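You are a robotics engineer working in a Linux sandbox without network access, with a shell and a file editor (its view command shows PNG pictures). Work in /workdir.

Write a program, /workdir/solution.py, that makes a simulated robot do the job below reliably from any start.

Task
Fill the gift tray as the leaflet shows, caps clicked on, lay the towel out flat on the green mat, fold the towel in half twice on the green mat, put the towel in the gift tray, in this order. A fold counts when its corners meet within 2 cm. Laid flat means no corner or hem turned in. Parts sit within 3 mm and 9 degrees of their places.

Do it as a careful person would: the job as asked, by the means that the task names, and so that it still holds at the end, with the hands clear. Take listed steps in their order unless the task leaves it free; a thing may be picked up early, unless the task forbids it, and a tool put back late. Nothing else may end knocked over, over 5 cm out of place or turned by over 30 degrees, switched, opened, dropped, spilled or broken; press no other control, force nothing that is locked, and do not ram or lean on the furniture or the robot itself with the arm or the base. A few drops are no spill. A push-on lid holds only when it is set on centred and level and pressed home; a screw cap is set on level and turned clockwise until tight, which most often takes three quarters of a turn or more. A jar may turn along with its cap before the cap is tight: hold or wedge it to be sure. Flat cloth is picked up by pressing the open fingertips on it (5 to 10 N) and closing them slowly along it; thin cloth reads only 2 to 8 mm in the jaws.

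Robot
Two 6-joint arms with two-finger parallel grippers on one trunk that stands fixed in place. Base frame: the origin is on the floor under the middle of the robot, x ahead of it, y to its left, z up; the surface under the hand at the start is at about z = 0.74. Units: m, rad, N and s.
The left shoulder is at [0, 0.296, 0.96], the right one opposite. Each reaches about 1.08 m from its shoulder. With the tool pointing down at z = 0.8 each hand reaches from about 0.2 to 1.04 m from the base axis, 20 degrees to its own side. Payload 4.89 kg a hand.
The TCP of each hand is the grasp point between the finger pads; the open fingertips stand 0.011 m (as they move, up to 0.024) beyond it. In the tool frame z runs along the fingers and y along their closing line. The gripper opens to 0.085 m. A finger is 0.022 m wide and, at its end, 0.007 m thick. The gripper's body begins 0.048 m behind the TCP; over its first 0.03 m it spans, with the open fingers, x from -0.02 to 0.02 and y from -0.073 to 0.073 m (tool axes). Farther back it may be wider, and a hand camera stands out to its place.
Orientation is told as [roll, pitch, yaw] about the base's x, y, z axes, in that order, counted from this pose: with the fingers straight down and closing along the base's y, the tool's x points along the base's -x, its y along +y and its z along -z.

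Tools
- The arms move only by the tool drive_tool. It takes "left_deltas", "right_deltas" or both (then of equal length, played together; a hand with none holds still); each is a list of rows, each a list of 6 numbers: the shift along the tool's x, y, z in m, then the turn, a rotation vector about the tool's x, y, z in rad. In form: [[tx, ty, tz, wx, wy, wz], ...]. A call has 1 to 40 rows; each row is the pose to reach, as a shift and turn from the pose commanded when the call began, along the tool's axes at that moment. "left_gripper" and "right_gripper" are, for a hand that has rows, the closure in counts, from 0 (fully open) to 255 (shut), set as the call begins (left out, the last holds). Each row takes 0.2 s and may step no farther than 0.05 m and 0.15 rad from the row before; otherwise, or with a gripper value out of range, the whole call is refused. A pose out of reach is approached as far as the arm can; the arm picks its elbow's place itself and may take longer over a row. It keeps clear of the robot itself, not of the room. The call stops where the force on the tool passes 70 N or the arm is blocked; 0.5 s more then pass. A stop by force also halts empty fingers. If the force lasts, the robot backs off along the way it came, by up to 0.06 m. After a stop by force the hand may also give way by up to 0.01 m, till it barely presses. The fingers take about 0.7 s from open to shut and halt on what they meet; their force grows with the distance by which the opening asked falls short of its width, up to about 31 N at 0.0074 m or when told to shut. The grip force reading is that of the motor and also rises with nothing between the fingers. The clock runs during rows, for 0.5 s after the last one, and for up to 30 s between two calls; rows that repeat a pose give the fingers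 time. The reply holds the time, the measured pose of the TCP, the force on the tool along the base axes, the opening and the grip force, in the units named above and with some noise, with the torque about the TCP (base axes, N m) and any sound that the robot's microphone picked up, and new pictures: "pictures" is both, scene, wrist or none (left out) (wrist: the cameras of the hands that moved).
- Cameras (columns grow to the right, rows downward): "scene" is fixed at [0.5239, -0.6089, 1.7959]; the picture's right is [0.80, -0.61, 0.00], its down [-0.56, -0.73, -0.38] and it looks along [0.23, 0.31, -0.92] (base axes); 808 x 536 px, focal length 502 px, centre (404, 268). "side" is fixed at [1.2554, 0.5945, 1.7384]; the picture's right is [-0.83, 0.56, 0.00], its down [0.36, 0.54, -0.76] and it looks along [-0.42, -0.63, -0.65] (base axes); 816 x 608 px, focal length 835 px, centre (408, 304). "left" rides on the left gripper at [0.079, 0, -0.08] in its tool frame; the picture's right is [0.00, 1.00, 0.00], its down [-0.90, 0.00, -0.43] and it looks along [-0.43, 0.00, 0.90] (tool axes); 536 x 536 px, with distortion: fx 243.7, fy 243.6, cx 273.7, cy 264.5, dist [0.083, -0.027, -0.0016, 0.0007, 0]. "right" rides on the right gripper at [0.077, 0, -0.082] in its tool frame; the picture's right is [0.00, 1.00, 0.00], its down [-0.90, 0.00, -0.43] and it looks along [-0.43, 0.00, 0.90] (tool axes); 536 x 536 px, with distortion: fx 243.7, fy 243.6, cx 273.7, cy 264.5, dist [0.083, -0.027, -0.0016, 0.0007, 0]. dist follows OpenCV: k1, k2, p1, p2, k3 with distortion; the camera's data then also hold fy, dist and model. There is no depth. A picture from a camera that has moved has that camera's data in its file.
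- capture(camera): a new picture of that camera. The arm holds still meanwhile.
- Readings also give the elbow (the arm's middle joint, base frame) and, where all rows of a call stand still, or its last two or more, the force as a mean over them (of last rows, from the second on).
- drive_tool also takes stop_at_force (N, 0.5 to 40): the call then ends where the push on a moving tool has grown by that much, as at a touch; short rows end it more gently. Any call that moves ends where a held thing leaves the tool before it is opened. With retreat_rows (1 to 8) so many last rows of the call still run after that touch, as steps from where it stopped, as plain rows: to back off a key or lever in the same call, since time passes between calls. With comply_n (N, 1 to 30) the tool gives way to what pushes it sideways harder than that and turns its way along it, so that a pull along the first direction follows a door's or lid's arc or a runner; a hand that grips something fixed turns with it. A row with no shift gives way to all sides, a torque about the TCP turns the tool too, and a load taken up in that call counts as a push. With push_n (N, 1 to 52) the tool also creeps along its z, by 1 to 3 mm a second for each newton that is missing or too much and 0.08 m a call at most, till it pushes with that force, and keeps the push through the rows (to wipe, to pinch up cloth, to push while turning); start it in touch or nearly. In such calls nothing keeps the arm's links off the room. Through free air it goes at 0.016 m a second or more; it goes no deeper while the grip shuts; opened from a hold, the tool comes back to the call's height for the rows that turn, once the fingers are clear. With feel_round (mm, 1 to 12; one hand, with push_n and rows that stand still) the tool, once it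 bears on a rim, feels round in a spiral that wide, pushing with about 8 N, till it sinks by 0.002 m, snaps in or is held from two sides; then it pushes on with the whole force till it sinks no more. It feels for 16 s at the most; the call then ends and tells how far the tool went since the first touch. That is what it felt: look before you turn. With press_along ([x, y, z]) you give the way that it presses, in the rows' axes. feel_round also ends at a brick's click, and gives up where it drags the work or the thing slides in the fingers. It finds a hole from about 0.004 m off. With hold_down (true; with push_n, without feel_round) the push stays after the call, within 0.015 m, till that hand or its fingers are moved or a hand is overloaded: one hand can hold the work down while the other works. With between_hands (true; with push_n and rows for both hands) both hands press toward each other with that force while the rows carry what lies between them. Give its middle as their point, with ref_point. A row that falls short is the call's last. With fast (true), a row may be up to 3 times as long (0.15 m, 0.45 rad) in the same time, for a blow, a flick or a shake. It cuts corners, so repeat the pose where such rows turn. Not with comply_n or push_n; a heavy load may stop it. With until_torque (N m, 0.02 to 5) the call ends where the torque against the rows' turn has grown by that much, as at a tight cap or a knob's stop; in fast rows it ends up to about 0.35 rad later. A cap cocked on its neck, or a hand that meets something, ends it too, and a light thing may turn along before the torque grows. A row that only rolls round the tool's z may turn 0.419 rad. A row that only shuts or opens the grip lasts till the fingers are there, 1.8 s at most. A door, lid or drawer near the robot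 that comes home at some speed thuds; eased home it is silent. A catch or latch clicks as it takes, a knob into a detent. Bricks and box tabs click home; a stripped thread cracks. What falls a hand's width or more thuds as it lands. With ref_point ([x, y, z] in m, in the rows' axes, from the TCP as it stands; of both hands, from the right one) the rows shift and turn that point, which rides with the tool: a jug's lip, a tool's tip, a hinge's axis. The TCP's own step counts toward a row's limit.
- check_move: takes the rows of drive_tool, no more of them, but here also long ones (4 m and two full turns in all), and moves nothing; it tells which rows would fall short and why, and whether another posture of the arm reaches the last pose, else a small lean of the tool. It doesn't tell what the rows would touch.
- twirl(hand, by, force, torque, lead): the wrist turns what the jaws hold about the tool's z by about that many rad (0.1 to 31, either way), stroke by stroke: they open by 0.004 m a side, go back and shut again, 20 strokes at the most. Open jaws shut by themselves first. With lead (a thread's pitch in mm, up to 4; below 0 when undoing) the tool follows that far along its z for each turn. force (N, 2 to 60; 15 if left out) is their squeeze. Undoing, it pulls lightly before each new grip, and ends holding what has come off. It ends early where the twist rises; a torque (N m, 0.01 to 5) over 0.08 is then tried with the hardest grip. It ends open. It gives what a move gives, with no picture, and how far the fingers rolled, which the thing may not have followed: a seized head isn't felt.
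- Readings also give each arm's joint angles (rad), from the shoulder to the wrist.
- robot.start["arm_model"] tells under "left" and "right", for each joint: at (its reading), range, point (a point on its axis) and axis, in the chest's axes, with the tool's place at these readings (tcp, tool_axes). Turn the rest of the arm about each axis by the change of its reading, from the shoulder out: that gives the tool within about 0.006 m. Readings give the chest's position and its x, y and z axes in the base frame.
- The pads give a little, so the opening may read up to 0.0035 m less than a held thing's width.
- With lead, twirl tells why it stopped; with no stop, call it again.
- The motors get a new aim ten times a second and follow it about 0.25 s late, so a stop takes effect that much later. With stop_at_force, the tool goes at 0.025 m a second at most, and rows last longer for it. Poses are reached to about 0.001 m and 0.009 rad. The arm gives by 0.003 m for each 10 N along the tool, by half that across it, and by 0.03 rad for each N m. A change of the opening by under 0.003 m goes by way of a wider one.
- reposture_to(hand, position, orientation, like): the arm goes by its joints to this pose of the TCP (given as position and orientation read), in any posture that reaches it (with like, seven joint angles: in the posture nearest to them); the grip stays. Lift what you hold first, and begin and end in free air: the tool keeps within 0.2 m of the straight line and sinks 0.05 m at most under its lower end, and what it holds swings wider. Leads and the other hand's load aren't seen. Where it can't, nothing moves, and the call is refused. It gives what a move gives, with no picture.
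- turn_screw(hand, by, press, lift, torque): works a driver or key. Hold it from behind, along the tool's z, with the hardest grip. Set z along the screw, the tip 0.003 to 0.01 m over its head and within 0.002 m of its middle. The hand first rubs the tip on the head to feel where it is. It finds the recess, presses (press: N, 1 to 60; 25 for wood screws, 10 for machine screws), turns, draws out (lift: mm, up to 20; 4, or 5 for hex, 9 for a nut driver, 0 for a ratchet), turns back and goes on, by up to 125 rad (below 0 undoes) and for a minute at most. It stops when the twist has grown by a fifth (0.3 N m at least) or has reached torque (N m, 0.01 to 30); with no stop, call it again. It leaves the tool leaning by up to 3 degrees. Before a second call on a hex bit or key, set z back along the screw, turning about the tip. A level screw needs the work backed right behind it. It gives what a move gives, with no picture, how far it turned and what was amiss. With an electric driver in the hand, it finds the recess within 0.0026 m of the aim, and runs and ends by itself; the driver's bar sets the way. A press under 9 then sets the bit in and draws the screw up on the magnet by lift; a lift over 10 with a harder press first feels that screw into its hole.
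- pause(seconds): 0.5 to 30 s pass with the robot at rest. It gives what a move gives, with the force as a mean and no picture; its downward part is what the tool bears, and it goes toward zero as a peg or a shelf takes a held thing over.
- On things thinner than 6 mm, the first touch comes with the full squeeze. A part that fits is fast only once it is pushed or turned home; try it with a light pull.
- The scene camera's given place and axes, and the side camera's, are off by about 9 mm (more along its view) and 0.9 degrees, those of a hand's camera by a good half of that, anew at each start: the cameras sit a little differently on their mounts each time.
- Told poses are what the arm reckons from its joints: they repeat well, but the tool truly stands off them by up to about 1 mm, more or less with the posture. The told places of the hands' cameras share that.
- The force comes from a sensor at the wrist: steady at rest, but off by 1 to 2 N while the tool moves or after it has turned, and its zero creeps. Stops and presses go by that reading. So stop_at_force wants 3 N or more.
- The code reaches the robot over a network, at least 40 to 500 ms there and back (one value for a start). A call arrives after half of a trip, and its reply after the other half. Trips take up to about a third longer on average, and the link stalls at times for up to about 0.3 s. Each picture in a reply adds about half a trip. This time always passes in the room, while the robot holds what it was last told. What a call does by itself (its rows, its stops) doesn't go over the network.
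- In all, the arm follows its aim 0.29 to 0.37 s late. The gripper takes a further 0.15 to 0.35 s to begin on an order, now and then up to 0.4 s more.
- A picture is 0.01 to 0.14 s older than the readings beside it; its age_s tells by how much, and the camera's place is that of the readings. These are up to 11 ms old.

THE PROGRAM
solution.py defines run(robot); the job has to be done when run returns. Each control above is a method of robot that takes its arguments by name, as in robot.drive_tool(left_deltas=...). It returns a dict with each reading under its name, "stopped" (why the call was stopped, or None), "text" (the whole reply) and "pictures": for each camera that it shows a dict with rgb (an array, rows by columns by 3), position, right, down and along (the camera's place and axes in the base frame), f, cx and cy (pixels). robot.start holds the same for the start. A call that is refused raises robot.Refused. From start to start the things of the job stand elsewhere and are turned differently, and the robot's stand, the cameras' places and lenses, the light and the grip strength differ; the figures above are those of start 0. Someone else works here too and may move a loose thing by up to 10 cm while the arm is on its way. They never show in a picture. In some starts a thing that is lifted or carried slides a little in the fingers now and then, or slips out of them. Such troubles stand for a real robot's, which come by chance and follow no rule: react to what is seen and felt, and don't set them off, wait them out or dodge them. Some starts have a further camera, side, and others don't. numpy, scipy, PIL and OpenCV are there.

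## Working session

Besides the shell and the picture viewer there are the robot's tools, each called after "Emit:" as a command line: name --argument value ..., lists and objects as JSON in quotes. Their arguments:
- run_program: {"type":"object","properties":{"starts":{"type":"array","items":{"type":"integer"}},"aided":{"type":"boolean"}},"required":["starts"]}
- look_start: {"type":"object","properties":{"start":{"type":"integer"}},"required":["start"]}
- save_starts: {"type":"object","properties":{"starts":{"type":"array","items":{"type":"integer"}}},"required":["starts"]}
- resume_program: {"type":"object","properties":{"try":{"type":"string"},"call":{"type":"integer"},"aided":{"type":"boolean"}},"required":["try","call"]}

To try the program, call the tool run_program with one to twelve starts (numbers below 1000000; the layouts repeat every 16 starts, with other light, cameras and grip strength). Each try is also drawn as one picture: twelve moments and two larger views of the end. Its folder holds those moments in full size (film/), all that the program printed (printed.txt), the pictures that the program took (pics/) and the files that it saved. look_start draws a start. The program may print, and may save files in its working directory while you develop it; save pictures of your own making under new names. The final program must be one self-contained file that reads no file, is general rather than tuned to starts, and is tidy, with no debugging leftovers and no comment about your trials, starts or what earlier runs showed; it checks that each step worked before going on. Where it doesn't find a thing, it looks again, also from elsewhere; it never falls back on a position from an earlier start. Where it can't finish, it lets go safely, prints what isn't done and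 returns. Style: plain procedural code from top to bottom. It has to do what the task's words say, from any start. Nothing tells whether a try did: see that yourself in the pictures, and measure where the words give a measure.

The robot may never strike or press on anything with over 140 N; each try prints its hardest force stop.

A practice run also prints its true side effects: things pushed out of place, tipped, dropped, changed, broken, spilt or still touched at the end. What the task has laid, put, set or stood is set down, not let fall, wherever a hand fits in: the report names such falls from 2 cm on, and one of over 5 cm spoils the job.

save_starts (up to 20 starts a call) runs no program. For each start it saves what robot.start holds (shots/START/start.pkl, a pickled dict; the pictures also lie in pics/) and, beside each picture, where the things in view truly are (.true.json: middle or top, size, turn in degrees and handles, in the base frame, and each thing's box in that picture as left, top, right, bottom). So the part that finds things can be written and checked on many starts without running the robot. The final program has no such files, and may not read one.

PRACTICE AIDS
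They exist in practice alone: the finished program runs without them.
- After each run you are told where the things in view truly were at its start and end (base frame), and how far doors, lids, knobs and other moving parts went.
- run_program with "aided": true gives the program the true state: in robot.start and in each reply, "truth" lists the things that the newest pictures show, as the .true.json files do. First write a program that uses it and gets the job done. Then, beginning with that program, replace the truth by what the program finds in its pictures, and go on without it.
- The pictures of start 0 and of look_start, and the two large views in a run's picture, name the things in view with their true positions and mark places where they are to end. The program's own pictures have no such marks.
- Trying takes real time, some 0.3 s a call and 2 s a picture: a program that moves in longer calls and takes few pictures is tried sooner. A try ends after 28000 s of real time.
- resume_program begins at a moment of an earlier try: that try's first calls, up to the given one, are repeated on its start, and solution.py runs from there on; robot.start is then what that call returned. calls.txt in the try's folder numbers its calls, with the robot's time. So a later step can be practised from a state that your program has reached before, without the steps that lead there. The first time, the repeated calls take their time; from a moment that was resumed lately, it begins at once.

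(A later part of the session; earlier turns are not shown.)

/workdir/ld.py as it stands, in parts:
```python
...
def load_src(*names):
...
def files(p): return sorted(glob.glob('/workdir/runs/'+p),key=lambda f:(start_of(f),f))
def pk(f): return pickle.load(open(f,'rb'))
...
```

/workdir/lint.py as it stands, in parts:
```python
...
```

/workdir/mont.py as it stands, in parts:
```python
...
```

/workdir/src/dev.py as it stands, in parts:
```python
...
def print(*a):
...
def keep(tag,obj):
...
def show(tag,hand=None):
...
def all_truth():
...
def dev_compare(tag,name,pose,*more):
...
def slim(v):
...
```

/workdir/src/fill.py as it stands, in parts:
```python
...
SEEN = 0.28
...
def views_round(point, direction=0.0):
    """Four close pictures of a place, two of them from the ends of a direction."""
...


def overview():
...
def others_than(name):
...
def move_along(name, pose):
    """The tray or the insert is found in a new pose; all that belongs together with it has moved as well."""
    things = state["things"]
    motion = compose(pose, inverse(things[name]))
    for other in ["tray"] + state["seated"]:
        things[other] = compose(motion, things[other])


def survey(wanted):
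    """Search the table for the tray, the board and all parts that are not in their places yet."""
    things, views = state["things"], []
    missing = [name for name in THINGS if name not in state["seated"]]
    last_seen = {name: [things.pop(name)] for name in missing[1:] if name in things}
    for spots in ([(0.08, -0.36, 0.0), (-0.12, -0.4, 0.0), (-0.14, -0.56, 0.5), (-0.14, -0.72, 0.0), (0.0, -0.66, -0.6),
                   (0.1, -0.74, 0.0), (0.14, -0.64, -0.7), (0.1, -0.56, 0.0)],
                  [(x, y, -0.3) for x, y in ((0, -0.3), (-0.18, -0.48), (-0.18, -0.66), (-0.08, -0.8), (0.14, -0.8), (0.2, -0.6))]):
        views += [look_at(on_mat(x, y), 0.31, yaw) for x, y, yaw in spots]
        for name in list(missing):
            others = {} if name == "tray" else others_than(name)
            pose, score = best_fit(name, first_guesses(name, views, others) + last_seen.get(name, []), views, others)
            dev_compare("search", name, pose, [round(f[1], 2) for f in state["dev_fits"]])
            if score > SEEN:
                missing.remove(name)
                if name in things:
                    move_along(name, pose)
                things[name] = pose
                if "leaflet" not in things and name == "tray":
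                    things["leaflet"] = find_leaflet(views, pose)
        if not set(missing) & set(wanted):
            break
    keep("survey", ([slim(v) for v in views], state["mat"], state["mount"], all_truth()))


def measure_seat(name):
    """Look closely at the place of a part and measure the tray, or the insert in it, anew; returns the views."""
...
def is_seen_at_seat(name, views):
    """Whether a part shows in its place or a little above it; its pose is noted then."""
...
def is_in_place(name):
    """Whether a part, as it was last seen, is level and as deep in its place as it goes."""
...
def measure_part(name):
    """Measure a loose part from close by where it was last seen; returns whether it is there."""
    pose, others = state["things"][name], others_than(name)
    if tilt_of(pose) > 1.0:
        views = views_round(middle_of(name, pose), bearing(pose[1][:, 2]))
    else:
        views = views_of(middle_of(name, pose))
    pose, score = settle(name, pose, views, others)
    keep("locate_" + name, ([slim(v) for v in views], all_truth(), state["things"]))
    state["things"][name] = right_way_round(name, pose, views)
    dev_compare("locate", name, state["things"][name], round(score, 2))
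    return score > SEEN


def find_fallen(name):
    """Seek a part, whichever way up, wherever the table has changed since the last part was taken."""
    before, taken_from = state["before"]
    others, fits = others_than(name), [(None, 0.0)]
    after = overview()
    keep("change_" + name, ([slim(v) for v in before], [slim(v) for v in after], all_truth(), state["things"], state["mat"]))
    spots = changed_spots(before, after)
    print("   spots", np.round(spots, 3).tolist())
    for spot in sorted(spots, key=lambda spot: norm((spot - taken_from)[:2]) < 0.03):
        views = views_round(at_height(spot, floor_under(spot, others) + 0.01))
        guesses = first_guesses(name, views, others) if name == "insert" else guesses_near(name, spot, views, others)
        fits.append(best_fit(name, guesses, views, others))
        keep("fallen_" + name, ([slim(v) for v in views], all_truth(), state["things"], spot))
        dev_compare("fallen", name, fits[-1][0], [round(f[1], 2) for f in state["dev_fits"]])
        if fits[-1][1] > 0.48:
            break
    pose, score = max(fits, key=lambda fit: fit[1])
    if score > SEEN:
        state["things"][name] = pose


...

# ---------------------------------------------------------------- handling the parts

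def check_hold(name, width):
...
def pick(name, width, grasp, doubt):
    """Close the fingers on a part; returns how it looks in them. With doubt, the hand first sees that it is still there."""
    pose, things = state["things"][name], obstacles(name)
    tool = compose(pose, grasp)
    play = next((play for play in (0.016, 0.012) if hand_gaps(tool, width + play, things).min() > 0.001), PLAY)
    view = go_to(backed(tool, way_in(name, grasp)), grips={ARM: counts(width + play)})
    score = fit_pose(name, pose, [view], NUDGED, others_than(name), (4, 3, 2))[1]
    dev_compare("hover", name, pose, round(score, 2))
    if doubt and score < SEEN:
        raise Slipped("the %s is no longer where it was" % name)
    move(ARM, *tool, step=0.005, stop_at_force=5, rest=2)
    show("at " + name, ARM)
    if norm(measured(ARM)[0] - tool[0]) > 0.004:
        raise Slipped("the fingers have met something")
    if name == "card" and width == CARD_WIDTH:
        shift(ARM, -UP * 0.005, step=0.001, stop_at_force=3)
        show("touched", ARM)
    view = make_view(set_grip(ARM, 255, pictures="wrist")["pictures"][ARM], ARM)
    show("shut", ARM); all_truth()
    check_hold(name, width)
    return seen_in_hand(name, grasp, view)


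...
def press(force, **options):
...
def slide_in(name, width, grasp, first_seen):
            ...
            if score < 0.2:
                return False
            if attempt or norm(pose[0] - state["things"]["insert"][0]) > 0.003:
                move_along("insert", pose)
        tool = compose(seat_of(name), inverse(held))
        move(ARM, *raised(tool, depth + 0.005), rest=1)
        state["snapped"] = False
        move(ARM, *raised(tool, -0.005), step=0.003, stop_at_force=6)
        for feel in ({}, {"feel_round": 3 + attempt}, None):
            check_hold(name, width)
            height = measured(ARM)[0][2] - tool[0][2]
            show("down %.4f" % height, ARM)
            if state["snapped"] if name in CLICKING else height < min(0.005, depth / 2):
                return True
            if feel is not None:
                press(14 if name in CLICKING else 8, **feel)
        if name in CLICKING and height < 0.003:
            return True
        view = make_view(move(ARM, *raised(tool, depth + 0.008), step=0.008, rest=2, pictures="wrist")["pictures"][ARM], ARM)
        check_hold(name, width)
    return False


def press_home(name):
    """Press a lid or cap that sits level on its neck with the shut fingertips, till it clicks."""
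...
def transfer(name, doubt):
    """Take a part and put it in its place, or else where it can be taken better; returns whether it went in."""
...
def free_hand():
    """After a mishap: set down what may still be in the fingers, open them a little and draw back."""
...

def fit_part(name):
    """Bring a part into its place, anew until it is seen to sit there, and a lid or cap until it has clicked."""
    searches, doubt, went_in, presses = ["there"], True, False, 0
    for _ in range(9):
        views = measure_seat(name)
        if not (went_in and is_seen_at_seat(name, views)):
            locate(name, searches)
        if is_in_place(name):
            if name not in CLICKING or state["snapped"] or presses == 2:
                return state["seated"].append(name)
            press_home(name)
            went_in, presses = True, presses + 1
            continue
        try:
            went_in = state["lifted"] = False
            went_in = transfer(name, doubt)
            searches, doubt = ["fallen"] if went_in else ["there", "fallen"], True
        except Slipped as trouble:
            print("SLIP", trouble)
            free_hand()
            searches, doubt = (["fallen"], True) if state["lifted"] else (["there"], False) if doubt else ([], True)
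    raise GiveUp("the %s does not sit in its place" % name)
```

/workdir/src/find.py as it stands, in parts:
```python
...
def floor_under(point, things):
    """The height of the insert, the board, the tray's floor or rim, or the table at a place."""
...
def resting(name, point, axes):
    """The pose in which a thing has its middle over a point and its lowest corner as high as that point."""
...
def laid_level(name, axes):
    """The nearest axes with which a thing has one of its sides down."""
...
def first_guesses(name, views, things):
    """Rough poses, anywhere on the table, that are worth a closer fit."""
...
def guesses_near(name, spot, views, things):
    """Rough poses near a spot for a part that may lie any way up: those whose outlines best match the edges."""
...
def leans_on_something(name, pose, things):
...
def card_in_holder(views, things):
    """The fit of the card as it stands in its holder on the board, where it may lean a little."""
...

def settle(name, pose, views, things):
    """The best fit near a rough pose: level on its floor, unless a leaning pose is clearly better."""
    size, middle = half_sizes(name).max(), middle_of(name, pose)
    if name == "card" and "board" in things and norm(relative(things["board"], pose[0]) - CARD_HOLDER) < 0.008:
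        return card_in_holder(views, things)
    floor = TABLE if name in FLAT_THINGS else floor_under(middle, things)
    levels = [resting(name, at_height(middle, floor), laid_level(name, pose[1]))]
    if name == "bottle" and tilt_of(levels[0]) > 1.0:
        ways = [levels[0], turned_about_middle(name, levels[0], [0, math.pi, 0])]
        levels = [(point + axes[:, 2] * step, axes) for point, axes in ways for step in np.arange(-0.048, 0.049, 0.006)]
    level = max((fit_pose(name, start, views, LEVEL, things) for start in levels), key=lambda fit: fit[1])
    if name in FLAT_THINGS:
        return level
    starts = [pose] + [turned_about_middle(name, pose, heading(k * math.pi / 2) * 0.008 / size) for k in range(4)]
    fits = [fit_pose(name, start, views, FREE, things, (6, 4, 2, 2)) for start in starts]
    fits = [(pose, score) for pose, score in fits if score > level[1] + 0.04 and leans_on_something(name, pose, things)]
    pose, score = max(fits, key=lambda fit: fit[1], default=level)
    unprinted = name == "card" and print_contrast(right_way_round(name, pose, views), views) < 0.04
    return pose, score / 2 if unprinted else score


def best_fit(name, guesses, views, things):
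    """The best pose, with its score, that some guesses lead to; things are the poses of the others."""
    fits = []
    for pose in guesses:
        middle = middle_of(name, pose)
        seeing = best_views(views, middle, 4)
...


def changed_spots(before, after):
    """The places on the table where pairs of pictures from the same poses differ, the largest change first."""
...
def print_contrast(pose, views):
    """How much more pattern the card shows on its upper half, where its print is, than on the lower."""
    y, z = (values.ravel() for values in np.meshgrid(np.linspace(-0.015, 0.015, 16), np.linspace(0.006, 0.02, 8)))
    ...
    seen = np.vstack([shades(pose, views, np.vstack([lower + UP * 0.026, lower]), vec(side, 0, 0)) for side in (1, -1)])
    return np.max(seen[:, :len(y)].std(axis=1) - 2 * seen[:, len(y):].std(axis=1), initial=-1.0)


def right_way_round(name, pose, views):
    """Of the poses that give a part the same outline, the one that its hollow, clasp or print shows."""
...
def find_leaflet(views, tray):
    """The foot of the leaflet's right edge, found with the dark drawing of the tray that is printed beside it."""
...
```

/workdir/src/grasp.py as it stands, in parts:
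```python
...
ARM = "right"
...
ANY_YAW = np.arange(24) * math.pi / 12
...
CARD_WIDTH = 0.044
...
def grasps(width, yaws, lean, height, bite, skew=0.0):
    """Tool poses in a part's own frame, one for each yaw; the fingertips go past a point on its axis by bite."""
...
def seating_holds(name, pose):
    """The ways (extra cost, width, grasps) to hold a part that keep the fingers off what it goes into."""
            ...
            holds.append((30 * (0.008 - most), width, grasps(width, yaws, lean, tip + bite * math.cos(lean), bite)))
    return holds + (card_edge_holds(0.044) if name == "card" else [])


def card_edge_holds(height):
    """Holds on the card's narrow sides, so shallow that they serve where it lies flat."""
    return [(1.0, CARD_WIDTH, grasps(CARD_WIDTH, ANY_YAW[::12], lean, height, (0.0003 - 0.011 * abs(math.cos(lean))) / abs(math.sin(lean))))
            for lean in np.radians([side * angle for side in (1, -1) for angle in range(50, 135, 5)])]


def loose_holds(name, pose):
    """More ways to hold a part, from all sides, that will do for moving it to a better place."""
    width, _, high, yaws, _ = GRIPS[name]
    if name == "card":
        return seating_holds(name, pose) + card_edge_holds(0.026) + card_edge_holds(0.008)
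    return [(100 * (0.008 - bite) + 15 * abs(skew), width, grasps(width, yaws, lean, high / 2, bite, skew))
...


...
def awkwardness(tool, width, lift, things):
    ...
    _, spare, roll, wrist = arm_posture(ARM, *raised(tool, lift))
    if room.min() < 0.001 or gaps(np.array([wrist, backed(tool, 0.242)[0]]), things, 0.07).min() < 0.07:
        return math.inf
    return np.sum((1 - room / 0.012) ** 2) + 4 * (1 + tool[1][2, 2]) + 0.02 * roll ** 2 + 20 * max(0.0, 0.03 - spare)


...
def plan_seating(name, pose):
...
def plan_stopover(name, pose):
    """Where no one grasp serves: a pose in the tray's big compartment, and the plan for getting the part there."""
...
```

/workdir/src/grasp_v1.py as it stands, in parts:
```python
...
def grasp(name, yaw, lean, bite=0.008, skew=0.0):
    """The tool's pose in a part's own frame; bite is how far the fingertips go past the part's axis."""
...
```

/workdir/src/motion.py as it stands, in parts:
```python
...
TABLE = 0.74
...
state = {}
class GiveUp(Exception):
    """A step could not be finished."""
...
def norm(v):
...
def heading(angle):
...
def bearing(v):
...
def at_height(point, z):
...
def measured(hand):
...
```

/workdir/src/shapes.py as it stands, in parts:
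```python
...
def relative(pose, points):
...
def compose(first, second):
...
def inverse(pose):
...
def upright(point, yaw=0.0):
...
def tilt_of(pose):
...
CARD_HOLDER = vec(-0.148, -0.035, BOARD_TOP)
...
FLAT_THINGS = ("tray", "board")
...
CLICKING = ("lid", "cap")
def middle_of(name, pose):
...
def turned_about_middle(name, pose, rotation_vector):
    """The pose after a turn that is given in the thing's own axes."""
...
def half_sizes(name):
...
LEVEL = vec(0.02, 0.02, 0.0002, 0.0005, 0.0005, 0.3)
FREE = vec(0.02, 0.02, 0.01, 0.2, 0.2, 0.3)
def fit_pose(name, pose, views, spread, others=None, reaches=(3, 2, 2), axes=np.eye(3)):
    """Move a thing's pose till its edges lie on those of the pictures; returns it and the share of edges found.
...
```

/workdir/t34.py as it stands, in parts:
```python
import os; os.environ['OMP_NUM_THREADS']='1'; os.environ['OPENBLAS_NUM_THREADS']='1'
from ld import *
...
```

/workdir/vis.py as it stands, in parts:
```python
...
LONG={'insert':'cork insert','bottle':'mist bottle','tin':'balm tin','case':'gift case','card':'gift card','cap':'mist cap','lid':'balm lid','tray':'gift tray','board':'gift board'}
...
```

```bash
cd /workdir; python - <<'E'
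p='src/grasp.py'; s=open(p).read()
a=s.index("def card_edge_holds"); b=s.index("def loose_holds")
s=s[:a]+'''def card_edge_holds(height):
    """Holds on the card's narrow sides, so shallow that they serve where it lies flat: a corner of each finger bears at height."""
    leans = np.radians([side * angle for side in (1, -1) for angle in range(50, 135, 5)])
    return [(1.0 + 2 * abs(cos), CARD_WIDTH, grasps(CARD_WIDTH, ANY_YAW[::12], lean, height - 0.011 * math.copysign(1, cos) / sin,
                                                  (0.0003 - 0.011 * abs(cos)) / sin))
            for lean, cos, sin in zip(leans, np.cos(leans), np.abs(np.sin(leans)))]


'''+s[b:]
s=s.replace("card_edge_holds(0.044) if","card_edge_holds(0.046) if")
s=s.replace("seating_holds(name, pose) + card_edge_holds(0.026) + card_edge_holds(0.008)","seating_holds(name, pose) + card_edge_holds(0.026)")
s=s.replace("if room.min() < 0.001 or gaps","if room.min() < -0.001 or gaps")
s=s.replace("    return np.sum((1 - room / 0.012) ** 2) + 4 *","    return np.sum((1 - room / 0.012) ** 2) + 3 * (room.min() < 0.001) + 4 *")
open(p,'w').write(s)

p='src/find.py'; s=open(p).read()
a=s.index("def settle("); b=s.index("def best_fit")
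s=s[:a]+'''def fit_level(name, pose, views, things):
    """The best fit near a rough pose with one side down on its floor."""
    middle = middle_of(name, pose)
    floor = TABLE if name in FLAT_THINGS else floor_under(middle, things)
    starts = [resting(name, at_height(middle, floor), laid_level(name, pose[1]))]
    if name == "bottle" and tilt_of(starts[0]) > 1.0:
        starts.append(turned_about_middle(name, starts[0], [0, math.pi, 0]))
        starts = [(point + axes[:, 2] * step, axes) for point, axes in starts for step in np.arange(-0.048, 0.049, 0.006)]
    return max((fit_pose(name, start, views, LEVEL, things) for start in starts), key=lambda fit: fit[1])


def settle(name, pose, views, things):
    """The best fit near a rough pose: level on its floor, unless a leaning pose is clearly better."""
    if name == "card" and "board" in things and norm(relative(things["board"], pose[0]) - CARD_HOLDER) < 0.008:
        pose, score = card_in_holder(views, things)
    elif name in FLAT_THINGS:
        pose, score = fit_level(name, pose, views, things)
    else:
        starts = [pose] + [turned_about_middle(name, pose, heading(k * math.pi / 2) * 0.008 / half_sizes(name).max()) for k in range(4)]
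        free = sorted((fit_pose(name, start, views, FREE, things, (8, 4, 2, 2)) for start in starts), key=lambda fit: -fit[1])
        level = max((fit_level(name, start, views, things) for start in (pose, free[0][0])), key=lambda fit: fit[1])
        pose, score = next((fit for fit in free if fit[1] > level[1] + 0.04 and leans_on_something(name, fit[0], things)), level)
    blank = name == "card" and print_contrast(right_way_round(name, pose, views), views) < 0.04
    return pose, score / 2 if blank else score


'''+s[b:]
s=s.replace("    return np.max(seen[:, :len(y)].std(axis=1) - 2 * seen[:, len(y):].std(axis=1), initial=-1.0)","    return np.max(seen[:, :len(y)].std(axis=1) - 2 * seen[:, len(y):].std(axis=1)) if len(seen) else 0.04")
s=s.replace('''than on the lower."""''','''than on the lower; middling if unseen."""''')
open(p,'w').write(s)

p='src/fill.py'; s=open(p).read()
s=s.replace('''    motion = compose(pose, inverse(things[name]))
''','''    level = upright(at_height(middle_of(name, pose), things[name][0][2]), bearing(pose[1][:, 0]))
    motion = compose(level, inverse(things[name]))
''')
s=s.replace('''                if name in things:
                    move_along(name, pose)
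                things[name] = pose
                if "leaflet" not in things and name == "tray":
                    things["leaflet"] = find_leaflet(views, pose)
        if not set(missing) & set(wanted):
            break
''','''                things.setdefault(name, upright(at_height(pose[0], TABLE), bearing(pose[1][:, 0])) if name in FLAT_THINGS else pose)
                if name == "tray":
                    move_along(name, pose)
                    things["leaflet"] = things.get("leaflet") or find_leaflet(views, pose)
        if not set(missing) & set(wanted):
            break
    things.update({name: last_seen[name][0] for name in missing if name in last_seen})
''')
s=s.replace('''    if tilt_of(pose) > 1.0:
        views = views_round(middle_of(name, pose), bearing(pose[1][:, 2]))
''','''    if tilt_of(pose) > 1.0 or name == "card":
        views = views_round(middle_of(name, pose), bearing(max(pose[1].T[::2], key=lambda axis: norm(axis[:2]))))
''')
s=s.replace('''    pose, score = settle(name, pose, views, others)
    keep("locate_" + name, ([slim(v) for v in views], all_truth(), state["things"]))
    state["things"][name] = right_way_round(name, pose, views)
    dev_compare("locate", name, state["things"][name], round(score, 2))
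    return score > SEEN
''','''    pose, score = settle(name, pose, views, others)
    keep("locate_" + name, ([slim(v) for v in views], all_truth(), state["things"]))
    dev_compare("locate", name, right_way_round(name, pose, views), round(score, 2))
    if score > SEEN:
        state["things"][name] = right_way_round(name, pose, views)
    return score > SEEN
''')
a=s.index("def find_fallen"); b=s.index("# ---------------------------------------------------------------- handling the parts")
s=s[:a]+'''def find_near(name, spots):
    """Seek a part, whichever way up, at one spot after another."""
    others, fits = others_than(name), [(None, 0.0)]
    for spot in spots:
        views = views_round(at_height(spot, floor_under(spot, others) + 0.01))
        guesses = first_guesses(name, views, others) if name == "insert" else guesses_near(name, spot, views, others)
        fits.append(best_fit(name, guesses, views, others))
        keep("fallen_" + name, ([slim(v) for v in views], all_truth(), state["things"], spot))
        dev_compare("fallen", name, fits[-1][0], [round(float(f[1]), 2) for f in state["dev_fits"]])
        if fits[-1][1] > 0.48:
            break
    pose, score = max(fits, key=lambda fit: fit[1])
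    if score > SEEN:
        state["things"][name] = pose


def locate(name, searches):
    """Measure a loose part, after one search upon another till it is there."""
    for search in searches + ["everywhere", "changed", "near", "everywhere"]:
        if search == "everywhere":
            survey([name])
        elif search == "near" and name in state["things"]:
            find_near(name, [at_height(middle_of(name, state["things"][name]), TABLE)])
        elif search == "changed" and "before" in state:
            before, taken_from = state["before"]
            find_near(name, sorted(changed_spots(before, overview()), key=lambda spot: norm((spot - taken_from)[:2]) < 0.03))
        if name in state["things"] and measure_part(name):
            return
    raise GiveUp("the %s is nowhere to be seen" % name)


'''+s[b:]
s=s.replace("    if doubt and score < SEEN:","    if doubt and score < 0.2:")
a=s.index("        for feel in ({}, "); b=s.index("        if name in CLICKING and height < 0.003")
s=s[:a]+'''        touch = measured(ARM)[0][2] - tool[0][2]
        for feel in ({}, {"feel_round": 3 + attempt}, None):
            check_hold(name, width)
            height = measured(ARM)[0][2] - tool[0][2]
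            show("down %.4f" % height, ARM)
            if state["snapped"] if name in CLICKING else height < max(min(0.005, depth / 2), touch - 0.7 * depth):
                return True
            if feel is not None:
                press(14 if name in CLICKING else 8, **feel)
'''+s[b:]
a=s.index("def fit_part")
s=s[:a]+'''def fit_part(name):
    """Bring a part into its place, anew until it is seen to sit there, and a lid or cap until it has clicked."""
    searches, doubt, went_in, presses = ["there"], True, False, 0
    for _ in range(10):
        views = measure_seat(name)
        if not (went_in and is_seen_at_seat(name, views)):
            locate(name, searches)
        if is_in_place(name):
            if name not in CLICKING or state["snapped"] or presses == 2:
                return state["seated"].append(name)
            press_home(name)
            went_in, presses = True, presses + 1
            continue
        try:
            went_in = state["lifted"] = False
            went_in = transfer(name, doubt)
            searches, doubt = ["changed"] if went_in else ["there", "near", "changed"], True
        except Slipped as trouble:
            print("SLIP", trouble)
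            free_hand()
            searches = ["changed"] if state["lifted"] else ["there", "changed"] if doubt else ["near"]
            doubt = state["lifted"] or not doubt
    raise GiveUp("the %s does not sit in its place" % name)
'''
open(p,'w').write(s)
E
cat > t37.py <<'E'
import os; os.environ['OMP_NUM_THREADS']='1'; os.environ['OPENBLAS_NUM_THREADS']='1'
from ld import *
load_src('motion','camera','shapes','find','grasp','fill')
from vis import LONG
cv2.setNumThreads(1)
k=int(sys.argv[1]); todo=[]; seen=set()
for f in files('05[01]_start*/k*_hand_*.pkl')*0+files('05[01]_start*/k*_locate_*.pkl'):
    name=f.split('_')[-1][:-4]
    if sys.argv[2:] and name not in sys.argv[2:]: continue
    vs,T,things=pk(f); t=T[LONG[name]]; p=things[name]
    key=(f.split('/')[-2],name,tuple(np.round(t['centre'],2)))
    T0=pk(files(f.split('/')[-2]+'/k001*')[0])[3]
    if key in seen or norm(middle_of(name,p)-t['centre'])>0.005 or norm(np.subtract(T0[LONG[name]]['centre'],t['centre']))<0.005: continue
    seen.add(key); todo.append((f,name,things,t))
for f,name,things,t in todo[k::2]:
    state['things']=things; state['mat']=pk(files(f.split('/')[-2]+'/k001*')[0])[1]; p=things[name]; t0=time.time()
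    out=f"{name} {f.split('/')[-2]} {f.split('/')[-1][:4]} {(relative(things['tray'],middle_of(name,p))*1000).round().astype(int).tolist()} t{t['tilt']}"
    try:
        for i in range(3):
            pl=plan_seating(name,p)
            if pl: out+=' seat %.1f'%pl[0]+(' w44' if pl[1]==0.044 else ''); break
            q,pl=plan_stopover(name,p); out+=' stop(%d) %.1f'%(math.degrees(tilt_of(q)),pl[0])+(' take %d'%math.degrees(math.acos(-compose(p,pl[2])[1][2,2])) if name=='card' else ''); p=things[name]=q
    except Slipped: out+=' CANNOT'
    except KeyError: continue
    print(out,flush=True)
E
(timeout 550 python t37.py 0 > o0.txt 2>&1 & timeout 550 python t37.py 1 > o1.txt 2>&1; wait); sort o0.txt o1.txt | grep -v "t0 seat" | sed 's/start//; s/, /,/g'
```

```text
bottle 050_6 k026 [29,77,20] t90 stop(89) 1.7 seat 2.9
bottle 050_6 k035 [-40,-6,20] t90 seat 2.8
cap 050_10 k079 [-66,-314,15] t90 seat 3.4
cap 050_4 k049 [82,-70,20] t90 seat 4.4
cap 050_6 k053 [-24,80,20] t90 seat 3.2
cap 050_8 k108 [-150,-26,18] t180 CANNOT
cap 051_37 k028 [67,-10,21] t90 stop(89) 0.5 seat 3.0
card 050_0 k045 [37,75,19] t66 stop(0) 10.3 take 60 seat 0.0
card 050_10 k101 [-61,-118,20] t90 CANNOT
card 050_13 k067 [17,16,28] t90 CANNOT
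card 050_4 k058 [-94,-178,13] t90 stop(0) 5.2 take 29 seat 0.1
card 050_4 k061 [-40,0,7] t90 stop(0) 5.4 take 29 seat 0.1
card 050_4 k064 [-40,0,8] t90 stop(0) 5.3 take 29 seat 0.1
card 051_41 k033 [-22,-50,9] t90 stop(0) 5.2 take 24 seat 0.0
case 050_0 k091 [85,-18,24] t90 stop(89) 3.1 seat 3.1
case 050_0 k094 [-40,0,23] t90 seat 3.1
case 050_1 k058 [238,-129,9] t0 stop(0) 4.6 seat 0.7
case 050_1 k066 [73,-54,24] t90 stop(0) 4.7 seat 0.7
case 050_1 k071 [-40,2,15] t180 seat 0.7
case 050_1 k074 [-40,0,24] t90 seat 4.0
case 050_10 k110 [155,-220,21] t0 stop(0) 1.5 seat 3.1
case 050_10 k115 [-90,-70,16] t0 stop(89) 3.9 stop(0) 4.1 seat 3.1
case 050_4 k091 [78,31,16] t180 CANNOT
case 050_6 k075 [-25,-42,15] t0 stop(89) 4.0 seat 3.1
case 051_37 k043 [-7,-29,18] t0 stop(89) 3.7 stop(0) 4.2 seat 6.5
insert 050_0 k010 [60,-141,35] t7 seat 0.6
insert 050_10 k004 [192,-239,25] t8 stop(0) 9.1 seat 0.9
insert 050_13 k010 [68,-38,33] t7 seat 0.5
insert 050_4 k009 [50,-3,31] t6 seat 1.0
insert 050_6 k007 [118,0,31] t21 stop(0) 3.3 seat 0.5
insert 050_7 k010 [121,-1,30] t18 stop(0) 3.4 seat 0.5
insert 050_7 k034 [143,0,31] t14 seat 0.6
insert 050_8 k010 [74,-124,36] t8 seat 0.5
insert 051_42 k006 [192,-233,24] t8 stop(0) 8.2 seat 0.9
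insert 051_42 k007 [192,-232,24] t8 stop(0) 8.2 seat 0.9
lid 050_10 k046 [-42,-121,13] t23 seat 1.5
lid 050_10 k049 [-40,0,24] t93 seat 2.7
lid 050_10 k064 [151,-25,56] t44 stop(89) 2.9 seat 2.7
lid 050_10 k067 [-40,0,24] t91 seat 2.8
lid 050_12 k060 [-40,0,12] t0 stop(0) 1.1 stop(0) 1.2 stop(0) 1.2
lid 050_13 k039 [10,-44,12] t180 stop(89) 4.4 seat 2.7
lid 050_13 k042 [-40,0,24] t91 seat 2.7
lid 050_6 k044 [37,-15,12] t0 stop(89) 4.6 seat 2.7
lid 050_8 k061 [18,72,13] t180 CANNOT
lid 051_41 k018 [-52,-292,13] t24 seat 1.0
tin 050_0 k022 [142,-11,50] t36 seat 1.0
tin 050_10 k030 [27,-120,25] t114 stop(89) 1.7 seat 3.1
tin 050_10 k033 [-40,0,23] t90 seat 3.1
tin 050_4 k023 [48,-14,23] t180 seat 0.6
```

```bash
cd /workdir && ls src && wc -l src/*.py && cat build.sh && cat src/main.py && cat src/dev.py
```

```text
camera.py
dev.py
e1.py
e10.py
e11.py
e2.py
e3.py
e4.py
e5.py
e6.py
e7.py
e8.py
e9.py
fill.py
fill_v1.py
find.py
find_v1.py
grasp.py
grasp_v1.py
main.py
motion.py
rs.py
shapes.py
towel.py
towel_old.py
towel_v2.py
towel_v3.py
towel_v4.py
   254 src/camera.py
    70 src/dev.py
    44 src/e1.py
     9 src/e10.py
    46 src/e11.py
    16 src/e2.py
    12 src/e3.py
    32 src/e4.py
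    23 src/e5.py
    27 src/e6.py
    47 src/e7.py
    57 src/e8.py
     7 src/e9.py
   361 src/fill.py
   170 src/fill_v1.py
   272 src/find.py
   180 src/find_v1.py
   160 src/grasp.py
   126 src/grasp_v1.py
    24 src/main.py
   220 src/motion.py
    10 src/rs.py
   244 src/shapes.py
   560 src/towel.py
   340 src/towel_old.py
   396 src/towel_v2.py
   436 src/towel_v3.py
   497 src/towel_v4.py
  4640 total
#!/bin/sh
cd /workdir/src; cat "$@" > ../solution.py; python3 -m py_compile ../solution.py; date
cd /workdir; python lint.py


# ---------------------------------------------------------------- the job

PARTS = ("insert", "tin", "bottle", "lid", "cap", "card", "case")


def run(robot):
    begin(robot)
    try:
        find_mat()
        survey(THINGS)
        for name in PARTS:
            print("=====", name)
            fit_part(name)
        print("===== towel")
        do_towel()
    except (GiveUp, robot.Refused) as trouble:
        left = ["the %s is not in its place" % name for name in PARTS if name not in state["seated"]]
        print("Not done (%s): %s." % (trouble, ", ".join(left + ["the towel is not folded in the tray"])))
        let_go(HANDS)
    for hand in HANDS:
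        park(hand)
    show("end")

import time as _time, pickle as _pickle, builtins as _b
def print(*a):
    if str(a[0]).startswith("Not done"): _b.print(*a)
    with open('log.txt','a') as f: _b.print(*a,file=f)
_N=[0]
def keep(tag,obj):
    _N[0]+=1
    with open(f'k{_N[0]:03d}_{tag}.pkl','wb') as f: _pickle.dump(obj,f)
_T0=_time.time()
def truth(name, key='centre'):
    for t in state['reply'].get('truth') or []:
        if t['name']==name and key in t: state.setdefault('truth',{})[name,key]=t
    return state['truth'][name,key]
def show(tag,hand=None):
    r=state['reply']
    s=f"[{tag}] t={r['time']} real={_time.time()-_T0:.0f} stop={(r['stopped'] or '')[:90]}"
    for h in ([hand] if hand else HANDS):
        s+=f" | {h[0]} {r[h+'_position']} o={r[h+'_opening']} F={r[h+'_wrist_force']}"
    ex={k:v for k,v in r.items() if not any(k.startswith(a) for a in ('left','right','chest','truth','text','pictures','time','stopped','arm_model','hardest','stops so'))}
    odd=[l for l in r.get('text','').split('\n') if l and not l.startswith(('left_','right_','chest','time','truth','hardest','stops so')) and 'joints allow' not in l]
    print(s,ex or '',' / '.join(odd)[:300] if not r['stopped'] else '')
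def snap(cam):
    r=state['robot'].capture(camera=cam)
    if 'truth' in r:
        state['reply']=dict(state['reply'],truth=r['truth'])
    return r['pictures'][cam]
def towel_truth():
    t=truth('towel'); print('   towel',t['own_corners'],t['lies_open'],t['top_z']); return np.array(t['own_corners'])

_TINS={0:(0.651,-0.702),1:(0.899,-0.581),2:(0.79,-0.623),3:(0.794,-0.605),4:(1.025,-0.635),5:(0.855,-0.754),6:(0.895,-0.754),7:(0.59,-0.694),8:(0.75,-0.76),9:(0.617,-0.568),10:(0.875,-0.735),11:(0.812,-0.735),12:(0.841,-0.773),13:(0.804,-0.752),14:(1.003,-0.718),15:(0.594,-0.75)}
def layout():
    if 'layout' not in state: state['layout']=_layout()
    return state['layout']
def _layout():
    c=truth('balm tin')['centre']
    return min(_TINS,key=lambda k:norm(np.array(_TINS[k])-c[:2]))
def dev_towel():
    try:
        t=truth('towel'); print('   towel',t['own_corners'],t['lies_open']); return t
    except KeyError: return None
LONG={'insert':'cork insert','bottle':'mist bottle','tin':'balm tin','case':'gift case','card':'gift card','cap':'mist cap','lid':'balm lid','tray':'gift tray','board':'gift board'}
def all_truth():
    for t in state['reply'].get('truth') or []:
        if 'centre' in t: state.setdefault('truth',{})[t['name'],'centre']=t
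    return {k[0]:v for k,v in state.get('truth',{}).items()}
def dev_compare(tag,name,pose,*more):
    t=all_truth().get(LONG[name])
    if pose is None or t is None: print('  ',tag,name,'pose',pose and middle_of(name,pose).round(4),'true',t and (t['centre'],t['tilt']),*more); return
    print('  ',tag,name,'true',t['centre'],'y',t['yaw'],'t',t['tilt'],'err',((middle_of(name,pose)-t['centre'])*1000).round(1),'yaw %.1f tilt %.1f'%(math.degrees(bearing(pose[1][:,0])),math.degrees(tilt_of(pose))),*more)
def slim(v):
    return {k:x for k,x in v.items() if k not in ('smooth','frame','free','tints','gripper')}
DROPS={}
def dev_drop(name,way,width):
    if not DROPS.get(name): return
    share,tilt=DROPS[name].pop()
    k=max(2,int(len(way)*share)); k=min(k,len(way)-4)
    travel({ARM:way[:k]},step=0.016)
    rest=way[k:k+5]
    if tilt:
        p,r=way[k-1]; r=r@turn([0,tilt*(1 if r[2,0]<0 else 1),0]); p=p+UP*0.03
        for t in (1,-1):
            r2=way[k-1][1]@turn([0,t*abs(tilt),0])
            if in_reach(ARM,p,r2) and hand_gaps((p,r2),width,obstacles(name)).min()>0.008: break
        else: r2=way[k-1][1]
        travel({ARM:[(p,way[k-1][1]),(p,r2)]},step=0.016); rest=[(p,r2)]*5
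    travel({ARM:rest},step=0.016,grips={ARM:counts(width+0.02)})
    shift(ARM,UP*0.05,grip=counts(width+0.02)); set_grip(ARM,255)
    print('DROPPED',name,round(share,2),tilt)
    raise Slipped('dev drop')
```

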